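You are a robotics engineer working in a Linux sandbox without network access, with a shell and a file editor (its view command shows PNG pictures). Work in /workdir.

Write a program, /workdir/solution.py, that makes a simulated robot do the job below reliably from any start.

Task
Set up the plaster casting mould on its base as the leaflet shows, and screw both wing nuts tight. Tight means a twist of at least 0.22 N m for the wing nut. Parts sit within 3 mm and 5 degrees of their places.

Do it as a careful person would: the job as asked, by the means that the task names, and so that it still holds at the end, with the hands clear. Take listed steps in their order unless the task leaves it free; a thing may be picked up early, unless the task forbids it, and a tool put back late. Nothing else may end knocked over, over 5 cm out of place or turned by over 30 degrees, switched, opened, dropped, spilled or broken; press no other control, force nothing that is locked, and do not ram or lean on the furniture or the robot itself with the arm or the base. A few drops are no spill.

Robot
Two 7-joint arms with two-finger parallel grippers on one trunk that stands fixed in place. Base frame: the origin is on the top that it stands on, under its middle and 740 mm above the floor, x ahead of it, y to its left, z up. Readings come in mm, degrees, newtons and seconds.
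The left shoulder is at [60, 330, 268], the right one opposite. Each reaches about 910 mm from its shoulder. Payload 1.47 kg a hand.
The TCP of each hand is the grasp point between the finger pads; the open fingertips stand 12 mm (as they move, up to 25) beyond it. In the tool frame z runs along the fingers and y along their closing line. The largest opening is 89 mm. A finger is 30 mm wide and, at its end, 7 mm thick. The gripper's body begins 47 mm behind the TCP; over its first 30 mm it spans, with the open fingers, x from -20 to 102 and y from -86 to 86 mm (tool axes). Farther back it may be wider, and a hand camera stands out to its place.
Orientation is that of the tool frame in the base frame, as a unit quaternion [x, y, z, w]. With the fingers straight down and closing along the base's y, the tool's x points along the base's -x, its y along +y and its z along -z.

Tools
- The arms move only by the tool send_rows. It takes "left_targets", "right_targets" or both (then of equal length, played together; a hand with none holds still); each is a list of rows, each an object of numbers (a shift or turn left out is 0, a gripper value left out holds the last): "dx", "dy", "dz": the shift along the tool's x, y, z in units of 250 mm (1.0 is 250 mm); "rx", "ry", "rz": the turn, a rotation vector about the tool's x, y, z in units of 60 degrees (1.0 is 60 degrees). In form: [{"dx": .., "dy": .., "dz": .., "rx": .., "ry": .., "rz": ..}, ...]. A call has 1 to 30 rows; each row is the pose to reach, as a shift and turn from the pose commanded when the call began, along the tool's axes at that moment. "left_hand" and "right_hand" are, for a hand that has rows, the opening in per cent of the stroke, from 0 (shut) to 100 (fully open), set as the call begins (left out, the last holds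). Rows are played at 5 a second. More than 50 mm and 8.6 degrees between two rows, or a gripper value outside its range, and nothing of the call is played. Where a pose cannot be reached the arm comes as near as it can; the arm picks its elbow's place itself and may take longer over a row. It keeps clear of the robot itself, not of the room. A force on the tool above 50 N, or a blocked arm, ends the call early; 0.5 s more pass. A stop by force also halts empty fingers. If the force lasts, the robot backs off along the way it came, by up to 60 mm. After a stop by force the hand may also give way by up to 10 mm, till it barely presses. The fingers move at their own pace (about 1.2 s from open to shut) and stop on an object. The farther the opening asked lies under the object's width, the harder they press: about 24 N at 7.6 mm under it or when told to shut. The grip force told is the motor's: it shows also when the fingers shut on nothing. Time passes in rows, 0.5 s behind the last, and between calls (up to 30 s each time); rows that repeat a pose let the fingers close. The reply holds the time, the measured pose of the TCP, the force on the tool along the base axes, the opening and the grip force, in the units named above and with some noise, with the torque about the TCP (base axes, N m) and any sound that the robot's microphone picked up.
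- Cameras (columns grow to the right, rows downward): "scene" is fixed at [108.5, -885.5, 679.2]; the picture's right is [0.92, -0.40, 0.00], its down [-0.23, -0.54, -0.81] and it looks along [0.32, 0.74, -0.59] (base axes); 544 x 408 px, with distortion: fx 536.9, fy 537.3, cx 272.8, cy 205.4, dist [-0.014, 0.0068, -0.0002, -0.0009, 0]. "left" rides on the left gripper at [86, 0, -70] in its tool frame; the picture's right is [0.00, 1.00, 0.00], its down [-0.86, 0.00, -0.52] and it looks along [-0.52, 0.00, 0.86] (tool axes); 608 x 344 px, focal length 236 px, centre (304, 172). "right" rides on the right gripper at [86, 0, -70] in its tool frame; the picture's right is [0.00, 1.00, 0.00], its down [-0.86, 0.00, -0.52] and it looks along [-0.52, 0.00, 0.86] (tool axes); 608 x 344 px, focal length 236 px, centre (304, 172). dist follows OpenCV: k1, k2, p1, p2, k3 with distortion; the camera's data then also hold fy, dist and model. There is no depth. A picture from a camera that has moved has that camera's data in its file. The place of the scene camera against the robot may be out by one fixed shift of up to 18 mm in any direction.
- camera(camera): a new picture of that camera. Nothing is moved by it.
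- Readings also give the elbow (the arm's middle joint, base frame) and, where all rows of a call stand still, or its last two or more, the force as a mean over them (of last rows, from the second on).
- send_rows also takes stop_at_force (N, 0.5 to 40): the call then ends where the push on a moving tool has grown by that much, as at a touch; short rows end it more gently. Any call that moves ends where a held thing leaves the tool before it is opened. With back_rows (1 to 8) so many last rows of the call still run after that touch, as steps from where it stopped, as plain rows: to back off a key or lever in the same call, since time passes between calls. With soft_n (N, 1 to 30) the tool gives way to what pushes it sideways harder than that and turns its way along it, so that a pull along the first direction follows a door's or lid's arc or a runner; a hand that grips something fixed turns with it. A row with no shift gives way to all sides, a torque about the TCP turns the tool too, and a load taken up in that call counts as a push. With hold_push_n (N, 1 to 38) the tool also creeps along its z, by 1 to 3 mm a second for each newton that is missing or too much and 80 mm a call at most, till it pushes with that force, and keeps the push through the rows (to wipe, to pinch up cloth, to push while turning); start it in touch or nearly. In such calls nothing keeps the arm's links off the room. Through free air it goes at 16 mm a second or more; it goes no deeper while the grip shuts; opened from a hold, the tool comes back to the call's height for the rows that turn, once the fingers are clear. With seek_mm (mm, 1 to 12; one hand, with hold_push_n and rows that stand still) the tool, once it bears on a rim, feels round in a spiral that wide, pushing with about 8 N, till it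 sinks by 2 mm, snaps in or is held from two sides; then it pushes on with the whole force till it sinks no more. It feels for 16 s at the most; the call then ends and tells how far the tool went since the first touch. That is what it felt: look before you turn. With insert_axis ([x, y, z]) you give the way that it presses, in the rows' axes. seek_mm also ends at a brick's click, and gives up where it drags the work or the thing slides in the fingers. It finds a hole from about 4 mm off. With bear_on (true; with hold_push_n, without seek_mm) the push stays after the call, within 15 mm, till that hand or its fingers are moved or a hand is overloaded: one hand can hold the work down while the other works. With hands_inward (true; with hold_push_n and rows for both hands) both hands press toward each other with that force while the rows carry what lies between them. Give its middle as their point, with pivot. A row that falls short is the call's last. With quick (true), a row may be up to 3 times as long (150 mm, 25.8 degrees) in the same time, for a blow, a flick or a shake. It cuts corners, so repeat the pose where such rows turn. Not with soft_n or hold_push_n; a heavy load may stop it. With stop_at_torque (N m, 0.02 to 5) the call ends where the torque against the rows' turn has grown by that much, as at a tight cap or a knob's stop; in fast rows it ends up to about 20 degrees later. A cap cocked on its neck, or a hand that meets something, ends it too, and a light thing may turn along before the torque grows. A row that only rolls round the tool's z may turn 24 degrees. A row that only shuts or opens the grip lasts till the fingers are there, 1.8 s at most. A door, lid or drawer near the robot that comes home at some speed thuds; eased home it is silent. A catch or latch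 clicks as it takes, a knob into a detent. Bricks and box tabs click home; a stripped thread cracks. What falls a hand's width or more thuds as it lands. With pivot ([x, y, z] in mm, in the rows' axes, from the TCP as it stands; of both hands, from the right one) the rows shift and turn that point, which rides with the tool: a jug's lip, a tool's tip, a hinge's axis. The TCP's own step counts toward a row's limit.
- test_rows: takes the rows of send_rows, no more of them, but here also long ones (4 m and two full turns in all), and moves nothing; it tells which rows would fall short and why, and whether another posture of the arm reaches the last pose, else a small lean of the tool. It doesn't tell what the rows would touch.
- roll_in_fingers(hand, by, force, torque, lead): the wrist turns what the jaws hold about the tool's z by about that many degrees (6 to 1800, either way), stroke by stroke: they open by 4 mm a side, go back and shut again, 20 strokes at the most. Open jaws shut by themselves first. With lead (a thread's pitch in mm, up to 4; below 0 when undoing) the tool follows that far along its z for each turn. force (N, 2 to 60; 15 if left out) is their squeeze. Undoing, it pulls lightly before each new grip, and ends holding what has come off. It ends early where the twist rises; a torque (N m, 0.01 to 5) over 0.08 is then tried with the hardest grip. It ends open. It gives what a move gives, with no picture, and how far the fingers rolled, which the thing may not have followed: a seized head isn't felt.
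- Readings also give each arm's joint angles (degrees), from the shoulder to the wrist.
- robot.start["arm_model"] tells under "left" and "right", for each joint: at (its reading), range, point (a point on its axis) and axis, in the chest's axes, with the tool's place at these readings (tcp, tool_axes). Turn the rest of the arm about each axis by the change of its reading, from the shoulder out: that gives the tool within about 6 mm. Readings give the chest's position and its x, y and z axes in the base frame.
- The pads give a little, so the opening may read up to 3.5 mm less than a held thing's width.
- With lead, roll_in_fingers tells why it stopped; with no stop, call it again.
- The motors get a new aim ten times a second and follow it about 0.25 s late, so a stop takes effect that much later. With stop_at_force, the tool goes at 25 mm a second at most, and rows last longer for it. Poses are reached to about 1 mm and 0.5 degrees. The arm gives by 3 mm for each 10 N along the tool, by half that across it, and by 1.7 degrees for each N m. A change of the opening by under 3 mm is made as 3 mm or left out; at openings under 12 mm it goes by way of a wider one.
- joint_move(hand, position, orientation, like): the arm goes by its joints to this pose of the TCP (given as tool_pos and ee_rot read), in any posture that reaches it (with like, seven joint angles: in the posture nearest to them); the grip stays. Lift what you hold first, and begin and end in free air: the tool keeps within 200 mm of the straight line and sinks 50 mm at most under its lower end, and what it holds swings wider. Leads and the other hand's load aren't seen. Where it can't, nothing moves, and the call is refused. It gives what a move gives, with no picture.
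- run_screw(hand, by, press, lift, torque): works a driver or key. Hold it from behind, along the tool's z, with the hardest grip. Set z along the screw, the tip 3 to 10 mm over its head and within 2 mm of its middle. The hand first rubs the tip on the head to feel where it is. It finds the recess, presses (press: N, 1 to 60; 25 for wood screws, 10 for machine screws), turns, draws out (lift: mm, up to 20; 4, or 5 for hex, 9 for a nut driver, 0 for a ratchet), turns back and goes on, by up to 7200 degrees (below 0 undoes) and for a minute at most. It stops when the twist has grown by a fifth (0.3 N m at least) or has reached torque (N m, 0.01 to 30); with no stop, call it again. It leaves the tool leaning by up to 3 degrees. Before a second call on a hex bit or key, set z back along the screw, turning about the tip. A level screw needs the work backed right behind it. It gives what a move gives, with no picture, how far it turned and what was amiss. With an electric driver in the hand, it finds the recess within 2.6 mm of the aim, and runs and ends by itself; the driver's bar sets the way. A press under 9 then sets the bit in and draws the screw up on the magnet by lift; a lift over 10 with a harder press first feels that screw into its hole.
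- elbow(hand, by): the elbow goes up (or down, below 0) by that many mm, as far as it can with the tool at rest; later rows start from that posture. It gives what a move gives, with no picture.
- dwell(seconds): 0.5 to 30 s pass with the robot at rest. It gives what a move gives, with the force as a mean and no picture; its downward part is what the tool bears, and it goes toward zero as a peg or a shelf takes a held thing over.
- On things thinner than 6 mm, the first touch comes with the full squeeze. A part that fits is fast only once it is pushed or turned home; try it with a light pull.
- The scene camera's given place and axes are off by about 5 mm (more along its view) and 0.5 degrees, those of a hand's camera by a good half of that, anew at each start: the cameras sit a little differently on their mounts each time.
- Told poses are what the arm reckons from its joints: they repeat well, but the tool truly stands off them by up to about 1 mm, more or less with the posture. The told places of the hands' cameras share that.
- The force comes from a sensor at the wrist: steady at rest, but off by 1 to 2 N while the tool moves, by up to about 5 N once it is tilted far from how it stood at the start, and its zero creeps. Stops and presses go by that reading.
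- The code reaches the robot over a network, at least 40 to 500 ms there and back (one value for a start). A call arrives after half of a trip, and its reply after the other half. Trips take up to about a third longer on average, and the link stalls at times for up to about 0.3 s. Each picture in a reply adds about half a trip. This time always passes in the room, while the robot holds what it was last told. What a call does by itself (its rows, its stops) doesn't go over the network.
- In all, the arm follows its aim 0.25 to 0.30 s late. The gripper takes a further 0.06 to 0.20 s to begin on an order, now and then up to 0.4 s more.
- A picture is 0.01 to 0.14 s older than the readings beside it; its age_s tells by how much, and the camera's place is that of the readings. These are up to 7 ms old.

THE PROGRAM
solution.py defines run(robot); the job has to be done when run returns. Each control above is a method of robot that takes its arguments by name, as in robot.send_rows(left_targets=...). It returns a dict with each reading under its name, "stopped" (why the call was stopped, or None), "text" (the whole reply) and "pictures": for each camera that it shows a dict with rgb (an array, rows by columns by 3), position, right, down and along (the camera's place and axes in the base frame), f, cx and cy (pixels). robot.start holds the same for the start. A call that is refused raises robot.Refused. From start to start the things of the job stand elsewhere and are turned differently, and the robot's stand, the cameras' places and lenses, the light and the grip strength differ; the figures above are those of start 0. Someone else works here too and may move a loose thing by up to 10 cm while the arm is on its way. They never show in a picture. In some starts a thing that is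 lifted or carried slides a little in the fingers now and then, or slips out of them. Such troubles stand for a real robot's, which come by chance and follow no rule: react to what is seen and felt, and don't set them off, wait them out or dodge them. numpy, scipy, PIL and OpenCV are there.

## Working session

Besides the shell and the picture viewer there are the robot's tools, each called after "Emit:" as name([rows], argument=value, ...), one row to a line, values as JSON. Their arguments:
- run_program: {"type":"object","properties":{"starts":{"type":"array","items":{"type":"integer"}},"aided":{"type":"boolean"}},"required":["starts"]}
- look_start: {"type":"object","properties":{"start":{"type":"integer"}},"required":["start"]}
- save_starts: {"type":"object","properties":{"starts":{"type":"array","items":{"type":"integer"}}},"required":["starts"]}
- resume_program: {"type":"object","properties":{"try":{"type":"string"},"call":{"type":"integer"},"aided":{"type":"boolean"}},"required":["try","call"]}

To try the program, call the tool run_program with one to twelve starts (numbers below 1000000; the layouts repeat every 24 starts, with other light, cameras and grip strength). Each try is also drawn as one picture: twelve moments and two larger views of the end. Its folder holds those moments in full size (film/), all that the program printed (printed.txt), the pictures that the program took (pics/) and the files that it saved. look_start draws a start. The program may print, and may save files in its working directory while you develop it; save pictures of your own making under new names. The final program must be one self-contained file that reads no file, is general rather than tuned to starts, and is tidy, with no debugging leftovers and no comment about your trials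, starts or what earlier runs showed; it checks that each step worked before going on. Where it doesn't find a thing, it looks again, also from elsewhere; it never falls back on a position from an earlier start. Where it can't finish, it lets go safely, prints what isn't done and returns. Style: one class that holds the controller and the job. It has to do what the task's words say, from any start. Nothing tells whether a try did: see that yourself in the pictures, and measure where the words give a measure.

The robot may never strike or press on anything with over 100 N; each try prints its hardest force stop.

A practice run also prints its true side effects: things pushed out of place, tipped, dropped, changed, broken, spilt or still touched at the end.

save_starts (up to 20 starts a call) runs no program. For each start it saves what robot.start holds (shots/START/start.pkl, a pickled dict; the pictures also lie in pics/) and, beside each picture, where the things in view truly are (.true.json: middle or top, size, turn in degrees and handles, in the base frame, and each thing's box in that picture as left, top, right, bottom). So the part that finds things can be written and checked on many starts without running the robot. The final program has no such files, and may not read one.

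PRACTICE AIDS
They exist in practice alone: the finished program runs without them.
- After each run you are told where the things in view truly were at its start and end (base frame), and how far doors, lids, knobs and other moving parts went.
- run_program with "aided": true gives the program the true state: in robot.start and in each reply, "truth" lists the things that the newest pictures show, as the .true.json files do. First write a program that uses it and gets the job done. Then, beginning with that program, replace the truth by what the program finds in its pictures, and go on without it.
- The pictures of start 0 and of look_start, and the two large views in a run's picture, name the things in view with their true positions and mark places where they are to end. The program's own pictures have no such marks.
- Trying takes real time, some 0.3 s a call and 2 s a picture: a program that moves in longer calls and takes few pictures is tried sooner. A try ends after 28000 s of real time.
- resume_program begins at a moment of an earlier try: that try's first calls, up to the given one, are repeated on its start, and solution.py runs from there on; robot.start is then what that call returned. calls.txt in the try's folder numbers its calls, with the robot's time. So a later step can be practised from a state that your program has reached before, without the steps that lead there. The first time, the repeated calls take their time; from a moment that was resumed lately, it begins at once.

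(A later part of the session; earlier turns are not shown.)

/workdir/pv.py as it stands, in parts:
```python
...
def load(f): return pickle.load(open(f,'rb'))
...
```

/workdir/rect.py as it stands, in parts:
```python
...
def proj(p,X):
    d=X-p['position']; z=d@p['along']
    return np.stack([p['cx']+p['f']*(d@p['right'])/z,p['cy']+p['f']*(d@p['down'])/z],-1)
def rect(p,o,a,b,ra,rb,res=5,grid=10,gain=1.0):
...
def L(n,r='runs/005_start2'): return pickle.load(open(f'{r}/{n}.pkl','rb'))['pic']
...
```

View /workdir/v/a.png

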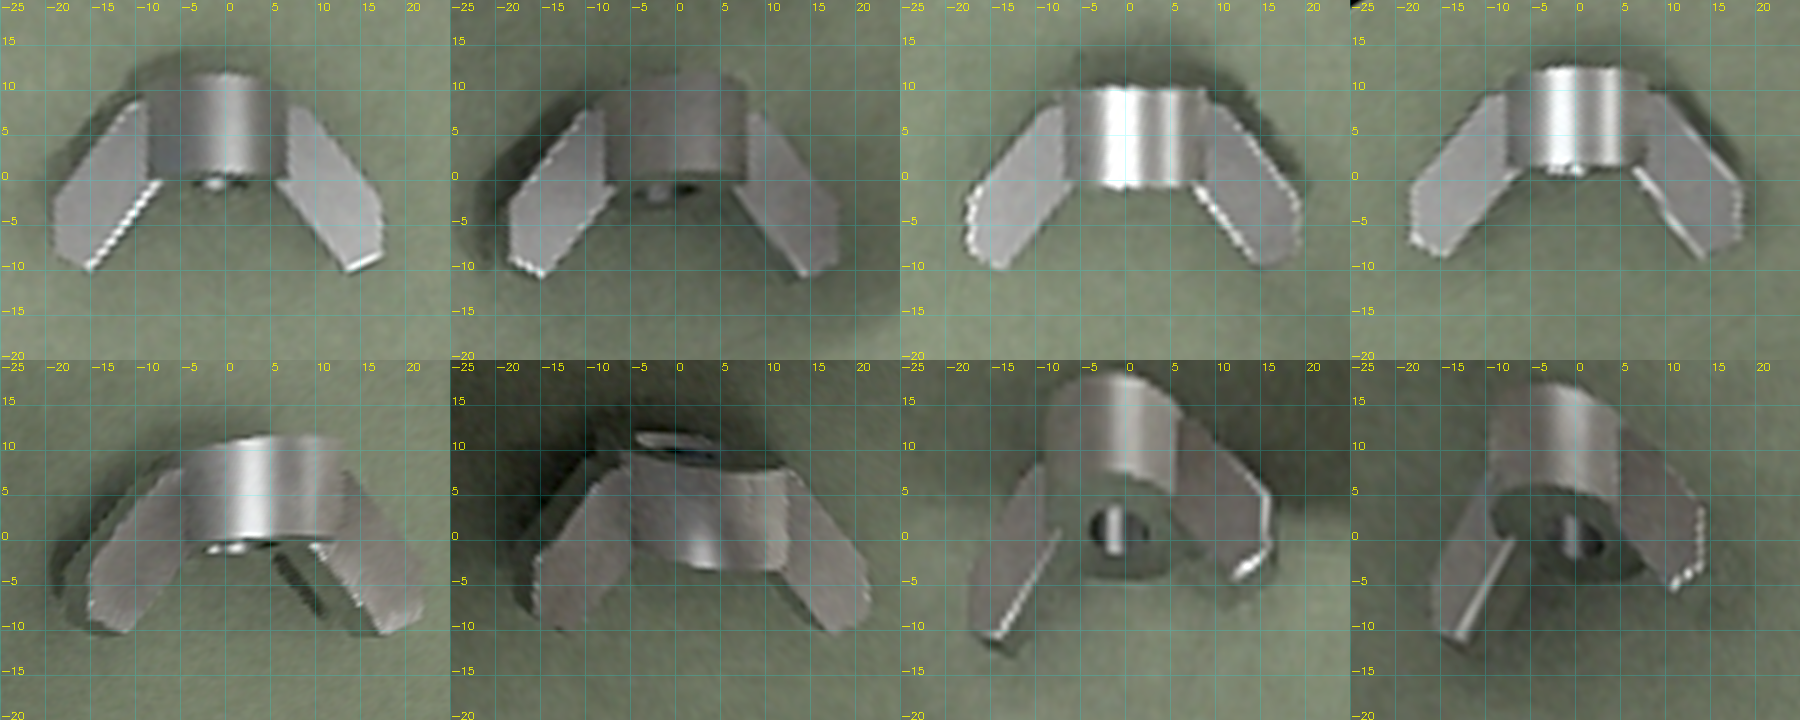

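```bash
cd /workdir
mkdir -p src; cat > src/vis.py <<'E'
"""Sets up the plaster casting mould as its leaflet shows and screws both wing nuts tight.

Lengths are in mm, angles in degrees, poses are 4 x 4 matrices in the base frame.
"""
from types import SimpleNamespace as Record

import cv2
import numpy as np
from scipy.spatial import ConvexHull
from scipy.spatial.transform import Rotation

X, Y, Z = np.eye(3)


# ---------------------------------------------------------------- poses

def shift(x=0.0, y=0.0, z=0.0):
    pose = np.eye(4)
    pose[:3, 3] = x, y, z
    return pose


def turn(axis, degrees):
    pose = np.eye(4)
    pose[:3, :3] = cv2.Rodrigues(np.radians(degrees) * np.asarray(axis, float))[0]
    return pose


def nudge(step):
    """The pose for a shift (first three numbers) and a rotation vector (last three)."""
    return shift(*step[:3]) @ turn(step[3:], 1.0)


def step_of(pose):
    return np.r_[pose[:3, 3], Rotation.from_matrix(pose[:3, :3]).as_rotvec(degrees=True)]


def inverse(pose):
    return np.linalg.inv(pose)


def carry(pose, points):
    return np.asarray(points, float) @ pose[:3, :3].T + pose[:3, 3]


def heading(pose):
    return np.degrees(np.arctan2(pose[1, 0], pose[0, 0]))


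def wrap(degrees, period=360.0):
    return (degrees + period / 2) % period - period / 2


def length(vectors):
    return np.linalg.norm(vectors, axis=-1)


def unit(vectors):
    return vectors / (length(vectors)[..., None] + 1e-12)


# ---------------------------------------------------------------- shapes, as unions of convex solids

def box(x, y, z):
    return np.array([[a, b, c] for a in x for b in y for c in z], float)


def plate(outline, thickness):
    return np.array([[x, side * thickness / 2, z] for x, z in outline for side in (-1, 1)], float)


def post(x, radius, z, sides=16):
    angles = np.arange(sides) * 2 * np.pi / sides
    return np.array([[x + radius * np.cos(a), radius * np.sin(a), c] for a in angles for c in z])


def bevelled(x0, x1, z0, z1, bevel, thickness):
    """A plate with its two corners at z1 cut off."""
    below = z1 - bevel * np.sign(z1 - z0)
    return plate([(x0, z0), (x1, z0), (x1, below), (x1 - bevel, z1), (x0 + bevel, z1), (x0, below)], thickness)


def make_shape(solids, spacing=3.0):
    """The faces of each solid, and points spread along all edges."""
    faces, points, along = [], [], []
    for corners in solids:
        hull = ConvexHull(corners)
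        faces.append(np.unique(hull.equations.round(5), axis=0))
        for i, neighbours in enumerate(hull.neighbors):
            for k, j in enumerate(neighbours):
                if i < j and hull.equations[i, :3] @ hull.equations[j, :3] < 0.999:
                    a, b = corners[np.delete(hull.simplices[i], k)]
                    count = max(1, round(length(b - a) / spacing))
                    points += [a + (b - a) * (n + 0.5) / count for n in range(count)]
                    along += [unit(b - a)] * count
    return Record(faces=faces, corners=np.vstack(solids), points=np.array(points), along=np.array(along))


def cast(shape, eye, targets):
    """Where the rays from eye to the targets first meet the shape (1 is at the target), and its normal there."""
    rays = targets - eye
    first, normal = np.full(len(rays), np.inf), np.zeros((len(rays), 3))
    for faces in shape.faces:
        slope = rays @ faces[:, :3].T + 1e-12
        reach = -(faces[:, :3] @ eye + faces[:, 3]) / slope
        entering = np.where(slope < 0, reach, -np.inf)
        enter = entering.max(1)
        hit = (enter < np.where(slope > 0, reach, np.inf).min(1)) & (enter > 0) & (enter < first)
        first[hit] = enter[hit]
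        normal[hit] = faces[entering[hit].argmax(1), :3]
    return first, normal


def depth_in(shape, points):
    """How deep each point lies in the shape; below zero outside it."""
    return np.max([-(points @ faces[:, :3].T + faces[:, 3]).max(1) for faces in shape.faces], axis=0)


def visible_edges(shape, eye, margin, most=None):
    """Edge points seen from eye, the way out across each, and which of them lie on the outline."""
    every = 1 if most is None else max(1, len(shape.points) // most)
    points, along = shape.points[::every], shape.along[::every]
    seen = (1 - cast(shape, eye, points)[0]) * length(points - eye) < 0.3
    points, across = points[seen], unit(np.cross(along[seen], points[seen] - eye))
    offsets = np.array([-margin, -0.1, 0.1, margin])[:, None, None]
    reach, normal = cast(shape, eye, (points + offsets * across).reshape(-1, 3))
    hit, normal = np.isfinite(reach).reshape(4, -1), normal.reshape(4, -1, 3)
    outline = (hit[1] != hit[2]) & (hit[0] == hit[1]) & (hit[2] == hit[3])
    alike = (normal[:-1] * normal[1:]).sum(2)
    crease = hit.all(0) & (alike[1] < 0.6) & (alike[0] > 0.9) & (alike[2] > 0.9)
    across = across * np.where(hit[1], 1, -1)[:, None]
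    keep = outline | crease
    return points[keep], across[keep], outline[keep]


# ---------------------------------------------------------------- the parts; each has its origin under its middle

BASE_TOP, GROOVE_FLOOR, STUD_TOP = 18.0, 13.0, 88.0
STUD_X, GROOVE_Y, NOTCH_X = 113.0, 58.2, 70.5
FRAME_TOP, CLAMP_TOP, HUB_HEIGHT, RACK_FLOOR = 62.0, 72.0, 10.0, 6.0
WING = [(7.5, 1.0), (18.0, 12.5), (18.0, 18.0), (14.3, 20.0), (6.5, 10.0)]

BASE = make_shape([np.vstack([box((-135, 135), (-85, 85), (0, 17)), box((-134, 134), (-84, 84), (BASE_TOP,))])], 4.0)
STUDS = make_shape([post(side * STUD_X, 4.0, (BASE_TOP, STUD_TOP), 6) for side in (-1, 1)])
MOULD = make_shape([box((-65, 65), (-24, 24), (0, 19))], 2.0)
LONG_BOARD = make_shape([box((-95, 95), (-4.5, 4.5), (0, 27))] + [
    bevelled(a, b, 26, 49, 2, 9) for a, b in ((-95, -75.7), (-65.3, 65.3), (75.7, 95))], 1.5)
END_BOARD = make_shape([box((-80, 80), (-4.5, 4.5), (22, 44))] + [
    bevelled(a, b, 23, 0, 2, 9) for a, b in ((-80, -63.4), (-53, -5.2), (5.2, 53), (63.4, 80))], 1.5)
CLAMP = make_shape([box((-14, 14), (-12, 12), (0, 45)), box((-14, 46), (-12, 12), (44, 54))], 1.5)
NUT = make_shape([post(0, 8.0, (0, HUB_HEIGHT))] + [
    plate([(side * r, h) for r, h in WING], 3.5) for side in (-1, 1)], 1.0)

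# Colour ranges against the bench's green: log(red / green), log(blue / green), brightness.
COLOURS = {
    "bench": ((-0.12, 0.09), (-0.20, 0.11), (0.15, 1.9)),
    "wood": ((0.12, 0.38), (-0.50, 0.09), (0.30, 3.0)),
    "pink": ((0.27, 0.75), (0.07, 0.45), (0.45, 3.0)),
    "blue": ((-0.90, -0.10), (0.22, 0.90), (0.25, 3.0)),
    "brown": ((0.25, 0.95), (-0.55, 0.20), (0.10, 1.5)),
    "yellow": ((0.12, 0.60), (-4.0, -0.50), (0.40, 3.0)),
    "steel": ((-0.05, 0.22), (0.09, 0.42), (0.25, 3.0)),
}


# ---------------------------------------------------------------- the hand, in the tool's axes

CAMERA_MOUNT = shift(86, 0, -70) @ turn(Y, -31.2) @ turn(Z, 90)
FULL_GAP = 89.0


def fingertip(gap):
    """How far the fingertips stand beyond the TCP; their linkage swings them out as they close."""
    return np.sqrt(55.0 ** 2 - (gap / 2 - 9) ** 2) - 30.0


def finger_solids(gap, grow=0.0):
    tip, inner, solids = fingertip(gap), gap / 2, []
    width = (-16 - grow, 16 + grow)
    for side in (-1, 1):
        solids += [box(width, side * np.array([inner - grow, inner + 7 + grow]), (tip - 45, tip + grow)),
                   box(width, side * np.array([inner, inner + 13 + grow]), (tip - 45, tip - 10 + grow)),
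                   np.vstack([box(width, side * np.array([inner + 1, inner + 19 + grow]), (tip - 38 + grow,)),
                              box(width, side * np.array([inner + 4, 55 + 0.36 * gap + grow]), (tip - 66, tip - 85))])]
    return solids


# ---------------------------------------------------------------- pictures

def chroma(rgb):
    logs = np.log(cv2.GaussianBlur(rgb, (0, 0), 0.7) + 4.0)
    return logs[..., 0] - logs[..., 1], logs[..., 2] - logs[..., 1]


def bench_colour(pictures):
    """The commonest greenish colour, which all other colours are judged against."""
    rgb = np.vstack([picture["rgb"] for picture in pictures]).astype(np.float32)
    red, blue = chroma(rgb)
    chosen = (red < 0.1) & (blue < -0.08) & (red + blue < -0.16) & (rgb[..., 1] > 60)
    for spread in (0.1, 0.06, 0.04):
        chosen = (np.hypot(red - np.median(red[chosen]), blue - np.median(blue[chosen])) < spread) & (rgb[..., 1] > 60)
    return np.median(red[chosen]), np.median(blue[chosen]), np.median(rgb[..., 1][chosen])


def make_view(picture, bench, mount, tool, gap):
    told = shift(*picture["position"])
    told[:3, :3] = Rotation.from_matrix(np.array([picture[k] for k in ("right", "down", "along")], float).T).as_matrix()
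    rgb = picture["rgb"].astype(np.float32)
    matrix = np.array([[picture["f"], 0, picture["cx"]], [0, picture.get("fy", picture["f"]), picture["cy"]], [0, 0, 1]])
    if "dist" in picture:
        rgb = cv2.undistort(rgb, matrix, np.asarray(picture["dist"], float))
    red, blue = chroma(rgb)
    return Record(rgb=cv2.GaussianBlur(rgb, (0, 0), 0.6), told=told, pose=told @ mount, tool=tool, maps={},
                  focal=matrix[[0, 1], [0, 1]], centre=matrix[:2, 2] - 0.5,
                  tones=(red - bench[0], blue - bench[1], rgb.max(2) / bench[2]),
                  blockers=[(make_shape(finger_solids(gap, 1.0), 50.0), tool)])


def colour_map(view, colour):
    """How well each pixel fits the colour, from 0 to 1."""
    if colour not in view.maps:
        inside = [np.minimum(tone - low, high - tone) / soft
                  for tone, (low, high), soft in zip(view.tones, COLOURS[colour], (0.08, 0.08, 0.1))]
        view.maps[colour] = np.clip(np.min(inside, axis=0) + 0.5, 0, 1).astype(np.float32)
    return view.maps[colour]


def project(view, points):
    local = (points - view.pose[:3, 3]) @ view.pose[:3, :3]
    return local[..., :2] / np.maximum(local[..., 2:], 1.0) * view.focal + view.centre


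def on_level(view, pixels, height):
    """Where the pixels' rays meet the level plane at that height."""
    rays = np.c_[(pixels - view.centre) / view.focal, np.ones(len(pixels))] @ view.pose[:3, :3].T
    return view.pose[:3, 3] + rays * ((height - view.pose[2, 3]) / np.minimum(rays[:, 2], -0.05))[:, None]


def in_picture(view, pixels, border=2):
    return ((pixels > border) & (pixels < np.array(view.rgb.shape[1::-1]) - 1 - border)).all(-1)


def unblocked(view, points, blockers=()):
    free = in_picture(view, project(view, points))
    for shape, pose in [*view.blockers, *blockers]:
        back = inverse(pose)
        free &= cast(shape, carry(back, view.pose[:3, 3]), carry(back, points))[0] > 0.998
    return free


def sample(image, pixels):
    pixels = pixels.astype(np.float32)
    return cv2.remap(image, pixels[..., 0], pixels[..., 1], cv2.INTER_LINEAR, borderMode=cv2.BORDER_REPLICATE)


def edges_in_view(view, shape, pose, blockers=(), most=None):
    """The shape's edges that nothing hides from the view."""
    eye = carry(inverse(pose), view.pose[:3, 3])
    margin = np.clip(2.0 * length(shape.corners.mean(0) - eye) / view.focal[0], 0.5, 1.6)
    points, across, outline = visible_edges(shape, eye, margin, most)
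    free = unblocked(view, carry(pose, points + margin * across), blockers)
    free &= unblocked(view, carry(pose, points - margin * across), blockers)
    return points[free], across[free], outline[free]


def match(view, colour, edges, poses, band):
    """For each pose, how well the picture shows these edges to within band, from 0 to 1."""
    points, across, outline = edges
    likely, sides = colour_map(view, colour), []
    for offset in (-band, band):
        sides.append(project(view, (points + offset * across) @ poses[:, :3, :3].transpose(0, 2, 1) + poses[:, None, :3, 3]))
    inner, outer = sample(view.rgb, sides[0]), sample(view.rgb, sides[1])
    contrast = np.clip(length(inner - outer) / (0.12 * length(inner + outer) + 4), 0, 1)
    inner, outer = sample(likely, sides[0]), sample(likely, sides[1])
    good = inner * np.where(outline, np.maximum(1 - outer, 0.6 * contrast), outer * (0.5 + 0.5 * contrast))
    return np.where(in_picture(view, sides[0], 0), good, 0.3).mean(1)


def edge_offsets(view, colour, pixels, normals, outline, reach):
    """How many pixels along its normal each edge truly lies, and how sure that is."""
    steps = np.arange(-reach - 2.0, reach + 2.01, 0.5)
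    line = pixels[:, None] + steps[:, None] * normals[:, None]
    tangent = normals[:, None, ::-1] * (0.8, -0.8)
    rgb = sum(sample(view.rgb, line + k * tangent) for k in (-1, 0, 1)) / 3
    likely = sum(sample(colour_map(view, colour), line + k * tangent) for k in (-1, 0, 1)) / 3
    slope = length(rgb[:, 4:-2] - rgb[:, 2:-4])
    before, peak, after = slope[:, :-2], slope[:, 1:-1], slope[:, 2:]
    inner, outer = likely[:, :-8], likely[:, 8:]
    fits = np.where(outline[:, None], (0.1 + 0.9 * inner) * (1 - 0.75 * outer), 0.6 * inner * outer)
    merit = (peak >= before) & (peak > after) & (peak > 2.0)
    merit = merit * fits * peak / (peak + 10) * np.exp(-0.7 * (steps[4:-4] / reach) ** 2)
    best = np.arange(len(pixels)), merit.argmax(1)
    curve = np.minimum(before[best] - 2 * peak[best] + after[best], -1e-6)
    return steps[4:-4][best[1]] + np.clip(0.25 * (before[best] - after[best]) / curve, -0.5, 0.5), merit[best]


def edge_equations(view, shape, colour, pose, blockers, reach):
    """Pixel errors of the edges, their weights, and how a nudge of the part or of the camera changes them."""
    points, across, outline = edges_in_view(view, shape, pose, blockers)
    if len(points) < 5:
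        return np.zeros(0), np.zeros(0), np.zeros((0, 6)), np.zeros((0, 6))
    local = carry(inverse(view.pose) @ pose, points)
    plane = across @ (view.pose[:3, :3].T @ pose[:3, :3]).T
    normals = unit(plane[:, :2])
    errors, sure = edge_offsets(view, colour, project(view, carry(pose, points)), normals, outline, reach)
    by_point = np.c_[normals, -(normals * local[:, :2]).sum(1) / local[:, 2]] * view.focal[0] / local[:, 2:]
    in_part = by_point @ view.pose[:3, :3].T @ pose[:3, :3]
    by_part = np.c_[in_part, np.radians(np.cross(points, in_part))]
    by_camera = -np.c_[by_point, np.radians(np.cross(local, by_point))]
    return errors, sure / (1 + (errors / (0.35 * reach)) ** 2) ** 2, by_part, by_camera


def refine(views, shape, colour, pose, freedom, blockers=(), reaches=(5, 3, 2, 1.5, 1.5)):
    """Fits the pose to the pictures' edges; freedom's columns are the nudges it may make, sized as is likely."""
    total, errors = np.zeros(freedom.shape[1]), np.zeros(0)
    for reach in reaches:
        errors, weights, by_part, _ = map(np.concatenate, zip(*[
            edge_equations(view, shape, colour, pose, blockers, reach) for view in views]))
        slopes = by_part @ freedom
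        step = np.linalg.solve(slopes.T @ (slopes * weights[:, None]) + np.eye(len(total)),
                               slopes.T @ (errors * weights) - total)
        total += step
        pose = pose @ nudge(freedom @ step)
    return pose, (np.mean((weights > 0.04) & (abs(errors) < 1.0)) if len(errors) >= 15 else 0.0)


def level_freedom(pose, height=0.3, tilt=0.05):
    """The nudges of a part that rests on something level."""
    return np.kron(np.eye(2), pose[:3, :3].T) @ np.diag([10, 10, height, tilt, tilt, 10])


def grid(*ranges):
    return np.stack(np.meshgrid(*ranges, indexing="ij"), -1).reshape(-1, len(ranges))


def search(view, shape, colour, rest, spots, yaws, band, blockers=()):
    """Tries the resting part on each spot at each yaw; gives the best score and yaw for each spot."""
    best, best_yaw = np.zeros(len(spots)), np.zeros(len(spots))
    for yaw in yaws:
        pose = shift(*spots.mean(0)) @ turn(Z, yaw) @ rest
        edges = visible_edges(shape, carry(inverse(pose), view.pose[:3, 3]), 1.5, 260)
        free = unblocked(view, carry(pose, edges[0]), blockers) | ~in_picture(view, project(view, carry(pose, edges[0])))
        if free.sum() < 10:
            continue
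        poses = np.repeat(pose[None], len(spots), 0)
        poses[:, :2, 3] += spots - spots.mean(0)
        few = np.flatnonzero(free)[np.linspace(0, free.sum() - 1, 12).astype(int)]
        hopeful = np.argsort(-match(view, colour, [part[few] for part in edges], poses, band))[:max(40, len(spots) // 12)]
        score = match(view, colour, [part[free] for part in edges], poses[hopeful], band) * free.mean() ** 0.25
        better = score > best[hopeful]
        best[hopeful[better]], best_yaw[hopeful[better]] = score[better], yaw
    return best, best_yaw
E
cat > tv.py <<'E'
import sys,pickle,time,json,glob
sys.path.insert(0,'src')
from vis import *
np.set_printoptions(precision=2,suppress=True,linewidth=180)
def pview(pic,bench,gap=89,mount=np.eye(4)):
    v=make_view(pic,bench,mount,np.eye(4),gap)
    v.tool=v.told@inverse(CAMERA_MOUNT); v.blockers=[(v.blockers[0][0],v.tool)]
    return v
def draw(view,items,scale=3,crop=True,pad=20,gamma=1.2,size=None):
    im=np.clip(255*(view.rgb[...,::-1]/255)**(1/gamma),0,255).astype(np.uint8)
    P=[]
    for shape,pose in items:
        p,a,o=edges_in_view(view,shape,pose)
        P.append((project(view,carry(pose,p)),o))
    allp=np.vstack([p for p,o in P])
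    lo=np.array([0,0]);hi=np.array(im.shape[1::-1])
    if crop and len(allp):
        lo=np.maximum(allp.min(0)-pad,0).astype(int); hi=np.minimum(allp.max(0)+pad,hi).astype(int)
    if size: scale=min(size[0]/(hi-lo)[0],size[1]/(hi-lo)[1])
    im=cv2.resize(im[lo[1]:hi[1],lo[0]:hi[0]],None,fx=scale,fy=scale,interpolation=cv2.INTER_CUBIC)
    for p,o in P:
        for q,k in zip(p,o):
            c=((q-lo+0.5)*scale-0.5); cv2.circle(im,(int(round(c[0])),int(round(c[1]))),1,(255,255,0) if k else (255,0,255),-1)
    if size:
        out=np.zeros((size[1],size[0],3),np.uint8); h,w=min(im.shape[0],size[1]),min(im.shape[1],size[0]); out[:h,:w]=im[:h,:w]; im=out
    return im
def tile(ims,cols,out,labels=None):
    ims=[i.copy() for i in ims]
    if labels:
        for i,l in zip(ims,labels): cv2.putText(i,str(l),(3,12),0,0.42,(0,255,255),1)
    while len(ims)%cols: ims.append(ims[0]*0)
    cv2.imwrite(out,np.vstack([np.hstack(ims[i:i+cols]) for i in range(0,len(ims),cols)]))
def ps(T): return np.r_[T[:3,3],heading(T)]
E
cat > t1.py <<'E'
from tv import *
from rect import L
names=['base0','base1','base2','base3','base4','pink']
pics=[L(n) for n in names]+[L(n,'runs/006_start2') for n in ('pole0','pole1','pole2')]
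bench=bench_colour(pics); print(bench)
views=[pview(p,bench) for p in pics]
pose=shift(239,-112)@turn(Z,-88)
for v in views:
    t=time.time();p,q=refine([v],BASE,'wood',pose,level_freedom(pose,5),reaches=(8,5,3,2,1.5,1.5)); print(ps(p),q,time.time()-t)
mount=np.eye(4)
for reach in (8,6,4,3,2,1.5,1.5,1.5):
    for v in views: v.pose=v.told@mount
    e,w,a,b=map(np.concatenate,zip(*[edge_equations(v,BASE,'wood',pose,[(STUDS,pose)],reach) for v in views]))
    J=np.c_[a[:,[0,1,5]],b]
    d=np.linalg.solve(J.T@(J*w[:,None])+np.eye(9)*0.01,J.T@(e*w))
    pose=pose@nudge(np.r_[d[:2],0,0,0,d[2]]); mount=mount@nudge(d[3:])
    print(ps(pose),step_of(mount),np.sqrt((w*e*e).sum()/w.sum()))
for v in views:
    v.pose=v.told@mount
    p,q=refine([v],BASE,'wood',pose,level_freedom(pose,5)); print(ps(p),q)
np.save('mountL2.npy',mount); np.save('base2.npy',pose)
from rect import rect
ims=[]
for i in (1,4):
    v=views[i]; p=dict(pics[i]); p.update(position=v.pose[:3,3],right=v.pose[:3,0],down=v.pose[:3,1],along=v.pose[:3,2])
    ims.append(rect(p,pose[:3,3]+[0,0,18],pose[:3,0],pose[:3,1],(-140,0),(-90,20),7,5))
cv2.imwrite('v/a.png',np.hstack(ims))
E
python3 t1.py
```

```text
(np.float32(-0.07849264), np.float32(-0.21108556), np.float32(119.0))
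[ 239.4  -111.43    3.57  -88.48] 0.9395604395604396 0.018095970153808594
[ 239.16 -111.44    3.64  -88.43] 0.9723756906077348 0.014261007308959961
[ 239.07 -111.67    3.85  -88.47] 0.9621621621621622 0.018250465393066406
[ 239.36 -111.21    3.92  -88.43] 0.8860103626943006 0.016002416610717773
[ 238.06 -111.08    3.24  -88.53] 0.9631578947368421 0.014471769332885742
[ 239.71 -113.68    0.35  -88.43] 0.96 0.01185917854309082
[ 238.28 -112.      1.62  -88.39] 0.9870689655172413 0.015226364135742188
[ 238.91 -110.39    2.31  -88.42] 0.9780701754385965 0.013884544372558594
[ 237.65 -110.91    2.86  -88.47] 0.9230769230769231 0.013848304748535156
[ 238.62 -111.3     0.    -88.31] [-0.49 -1.36  2.99  0.    0.16 -0.05] 1.2288449468930134
[ 238.62 -111.1     0.    -88.34] [-0.2  -1.62  3.3  -0.03  0.13 -0.07] 0.4358571764951096
[ 238.61 -111.04    0.    -88.34] [-0.09 -1.67  3.35 -0.03  0.12 -0.07] 0.3544226773434061
[ 238.61 -111.02    0.    -88.35] [-0.04 -1.68  3.36 -0.03  0.11 -0.07] 0.31863036268767875
[ 238.63 -111.01    0.    -88.35] [-0.02 -1.64  3.36 -0.03  0.11 -0.07] 0.26865508715795056
[ 238.65 -111.      0.    -88.34] [ 0.01 -1.58  3.36 -0.02  0.11 -0.07] 0.23095328450776922
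[ 238.66 -110.98    0.    -88.34] [ 0.03 -1.54  3.37 -0.01  0.11 -0.08] 0.2295443760894901
[ 238.68 -110.97    0.    -88.34] [ 0.05 -1.5   3.38 -0.01  0.11 -0.08] 0.22881787441519655
[ 238.87 -110.74   -0.06  -88.38] 0.9402173913043478
[ 238.61 -110.85   -0.    -88.31] 0.9723756906077348
[ 238.68 -111.13    0.01  -88.36] 0.9456521739130435
[ 238.65 -110.64    0.47  -88.33] 0.8860103626943006
[ 238.7  -111.4    -0.4   -88.41] 0.9642857142857143
[ 238.39 -111.17   -0.01  -88.37] 0.9615384615384616
[ 238.22 -112.59   -1.68  -88.28] 0.9870689655172413
[ 238.67 -111.05   -1.11  -88.3 ] 0.9780701754385965
[ 238.   -111.61   -0.36  -88.37] 0.9238578680203046
```

View /workdir/v/a.png

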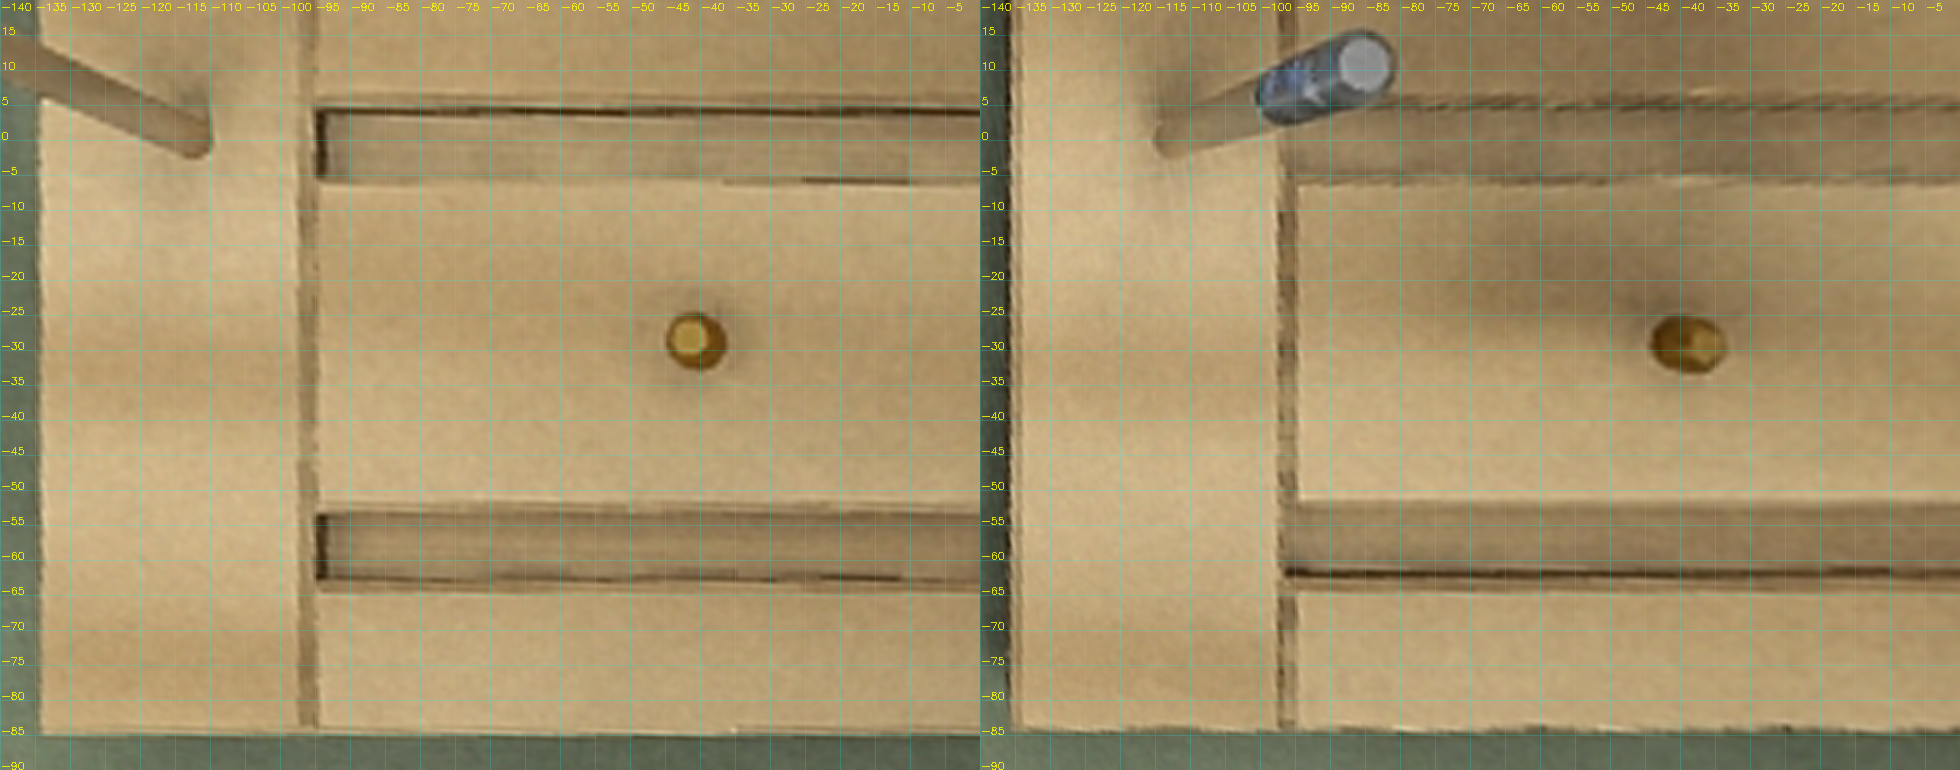

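```bash
cd /workdir; cat > t1.py <<'E'
from tv import *
from rect import L
names=['base0','base1','base2','base3','base4','pink']
pics=[L(n) for n in names]+[L(n,'runs/006_start2') for n in ('pole0','pole1','pole2')]
bench=bench_colour(pics)
views=[pview(p,bench) for p in pics]
for H,c in ((18,1.5),(17,1.5),(19,1.5),(20,1.5)):
  B=make_shape([box((-135,135),(-85,85),(0,H-c))]+[bevelled(s*96,s*135,H-5,H,c,170) if s>0 else bevelled(-135,-96,H-5,H,c,170) for s in(-1,1)]+[bevelled(-85,85,H-5,H,c,193)[:,[1,0,2]]],4.0)
  pose=np.load('base2.npy'); mount=np.load('mountL2.npy')
  for reach in (4,3,2,2,2,2,2,1.5,1.5,1.5):
    for v in views: v.pose=v.told@mount
    e,w,a,b=map(np.concatenate,zip(*[edge_equations(v,B,'wood',pose,[(STUDS,pose)],reach) for v in views]))
    J=np.c_[a[:,[0,1,5]],b]
    d=np.linalg.solve(J.T@(J*w[:,None])+np.eye(9)*0.01,J.T@(e*w))
    pose=pose@nudge(np.r_[d[:2],0,0,0,d[2]]); mount=mount@nudge(d[3:])
  print(H,ps(pose),step_of(mount),np.sqrt((w*e*e).sum()/w.sum()))
  if H==18:
   for v in views:
    v.pose=v.told@mount
    p,q=refine([v],B,'wood',pose,level_freedom(pose,5)); 
    P,A,O=edges_in_view(v,B,pose,[(STUDS,pose)]); e,w,a,b=edge_equations(v,B,'wood',pose,[(STUDS,pose)],2.5)
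    out=[]
    for nm,m in (('-x',P[:,0]<-133),('+x',P[:,0]>133),('-y',P[:,1]<-83),('+y',P[:,1]>83)):
      for z in sorted(set(P[m,2].round(1))):
        mm=m&(P[:,2].round(1)==z)&O
        if mm.sum()>8: out.append('%s z%.0f %.2f(%.2f)'%(nm,z,np.median(e[mm]),np.median(w[mm])))
    print(ps(p),carry(inverse(pose),v.pose[:3,3]).round(),out)
E
python3 t1.py
```

```text
18 [ 238.91 -110.73    0.    -88.33] [ 0.28 -1.01  3.88  0.1   0.1  -0.1 ] 0.22456971927396477
[ 239.02 -110.59   -0.07  -88.36] [ -1. -69. 258.] ['-x z16 -0.01(0.83)', '+x z16 -0.36(0.57)', '-y z16 -0.04(0.82)', '-y z18 -0.16(0.79)', '+y z16 0.23(0.71)']
[ 238.87 -110.71    0.03  -88.32] [ -1. -50. 191.] ['-x z16 0.08(0.79)', '+x z16 -0.03(0.79)', '-y z16 0.12(0.70)', '-y z18 -0.44(0.50)', '+y z16 0.03(0.71)']
[ 238.94 -110.95   -0.05  -88.36] [-83. -48. 191.] ['-x z16 -0.48(0.47)', '+x z18 0.12(0.78)', '-y z16 -0.01(0.79)', '-y z18 -0.60(0.36)', '+y z16 0.09(0.65)', '+y z18 -1.03(0.13)']
[ 238.87 -110.4     0.3   -88.31] [ 77. -52. 191.] ['-x z18 0.87(0.20)', '+x z16 -0.72(0.26)', '-y z16 0.09(0.74)', '-y z18 -0.29(0.66)', '+y z16 0.31(0.62)', '+y z18 -0.91(0.16)']
[ 238.96 -111.62   -0.53  -88.52] [-144.  -13.  172.] ['-x z0 -1.56(0.03)', '+x z18 -0.34(0.59)', '-y z16 -0.32(0.61)', '-y z18 -1.35(0.05)', '+y z16 -0.23(0.66)', '+y z18 -1.18(0.09)']
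[ 238.97 -111.36   -0.52  -88.23] [-236.   -6.  172.] ['-x z0 -0.41(0.38)', '+y z16 -0.42(0.53)']
[ 238.27 -112.61   -1.62  -88.28] [-166.  151.  316.] ['-x z0 -1.17(0.09)', '+x z18 -0.01(0.83)', '-y z16 -0.03(0.84)', '-y z18 -0.83(0.21)', '+y z0 -0.08(0.70)']
[ 238.79 -111.19   -1.22  -88.3 ] [-107.   99.  416.] ['-x z16 -0.40(0.55)', '+x z16 -0.19(0.77)', '-y z16 -0.13(0.81)', '-y z18 -0.40(0.58)', '+y z0 -0.02(0.74)']
[ 238.08 -111.64   -0.71  -88.38] [-286.  149.  316.] ['-x z0 -0.36(0.56)', '+x z18 -0.06(0.83)', '-y z16 0.19(0.78)', '-y z18 -0.42(0.54)', '+y z0 -0.52(0.39)']
17 [ 238.93 -110.66    0.    -88.32] [ 0.37 -1.08  4.85  0.15  0.09 -0.12] 0.21649575397104937
19 [ 238.94 -110.73    0.    -88.33] [ 0.33 -0.88  2.91  0.06  0.09 -0.1 ] 0.23073651969803302
20 [ 239.02 -110.65    0.    -88.33] [ 0.5  -0.62  1.96  0.03  0.08 -0.11] 0.2327531804941029
```

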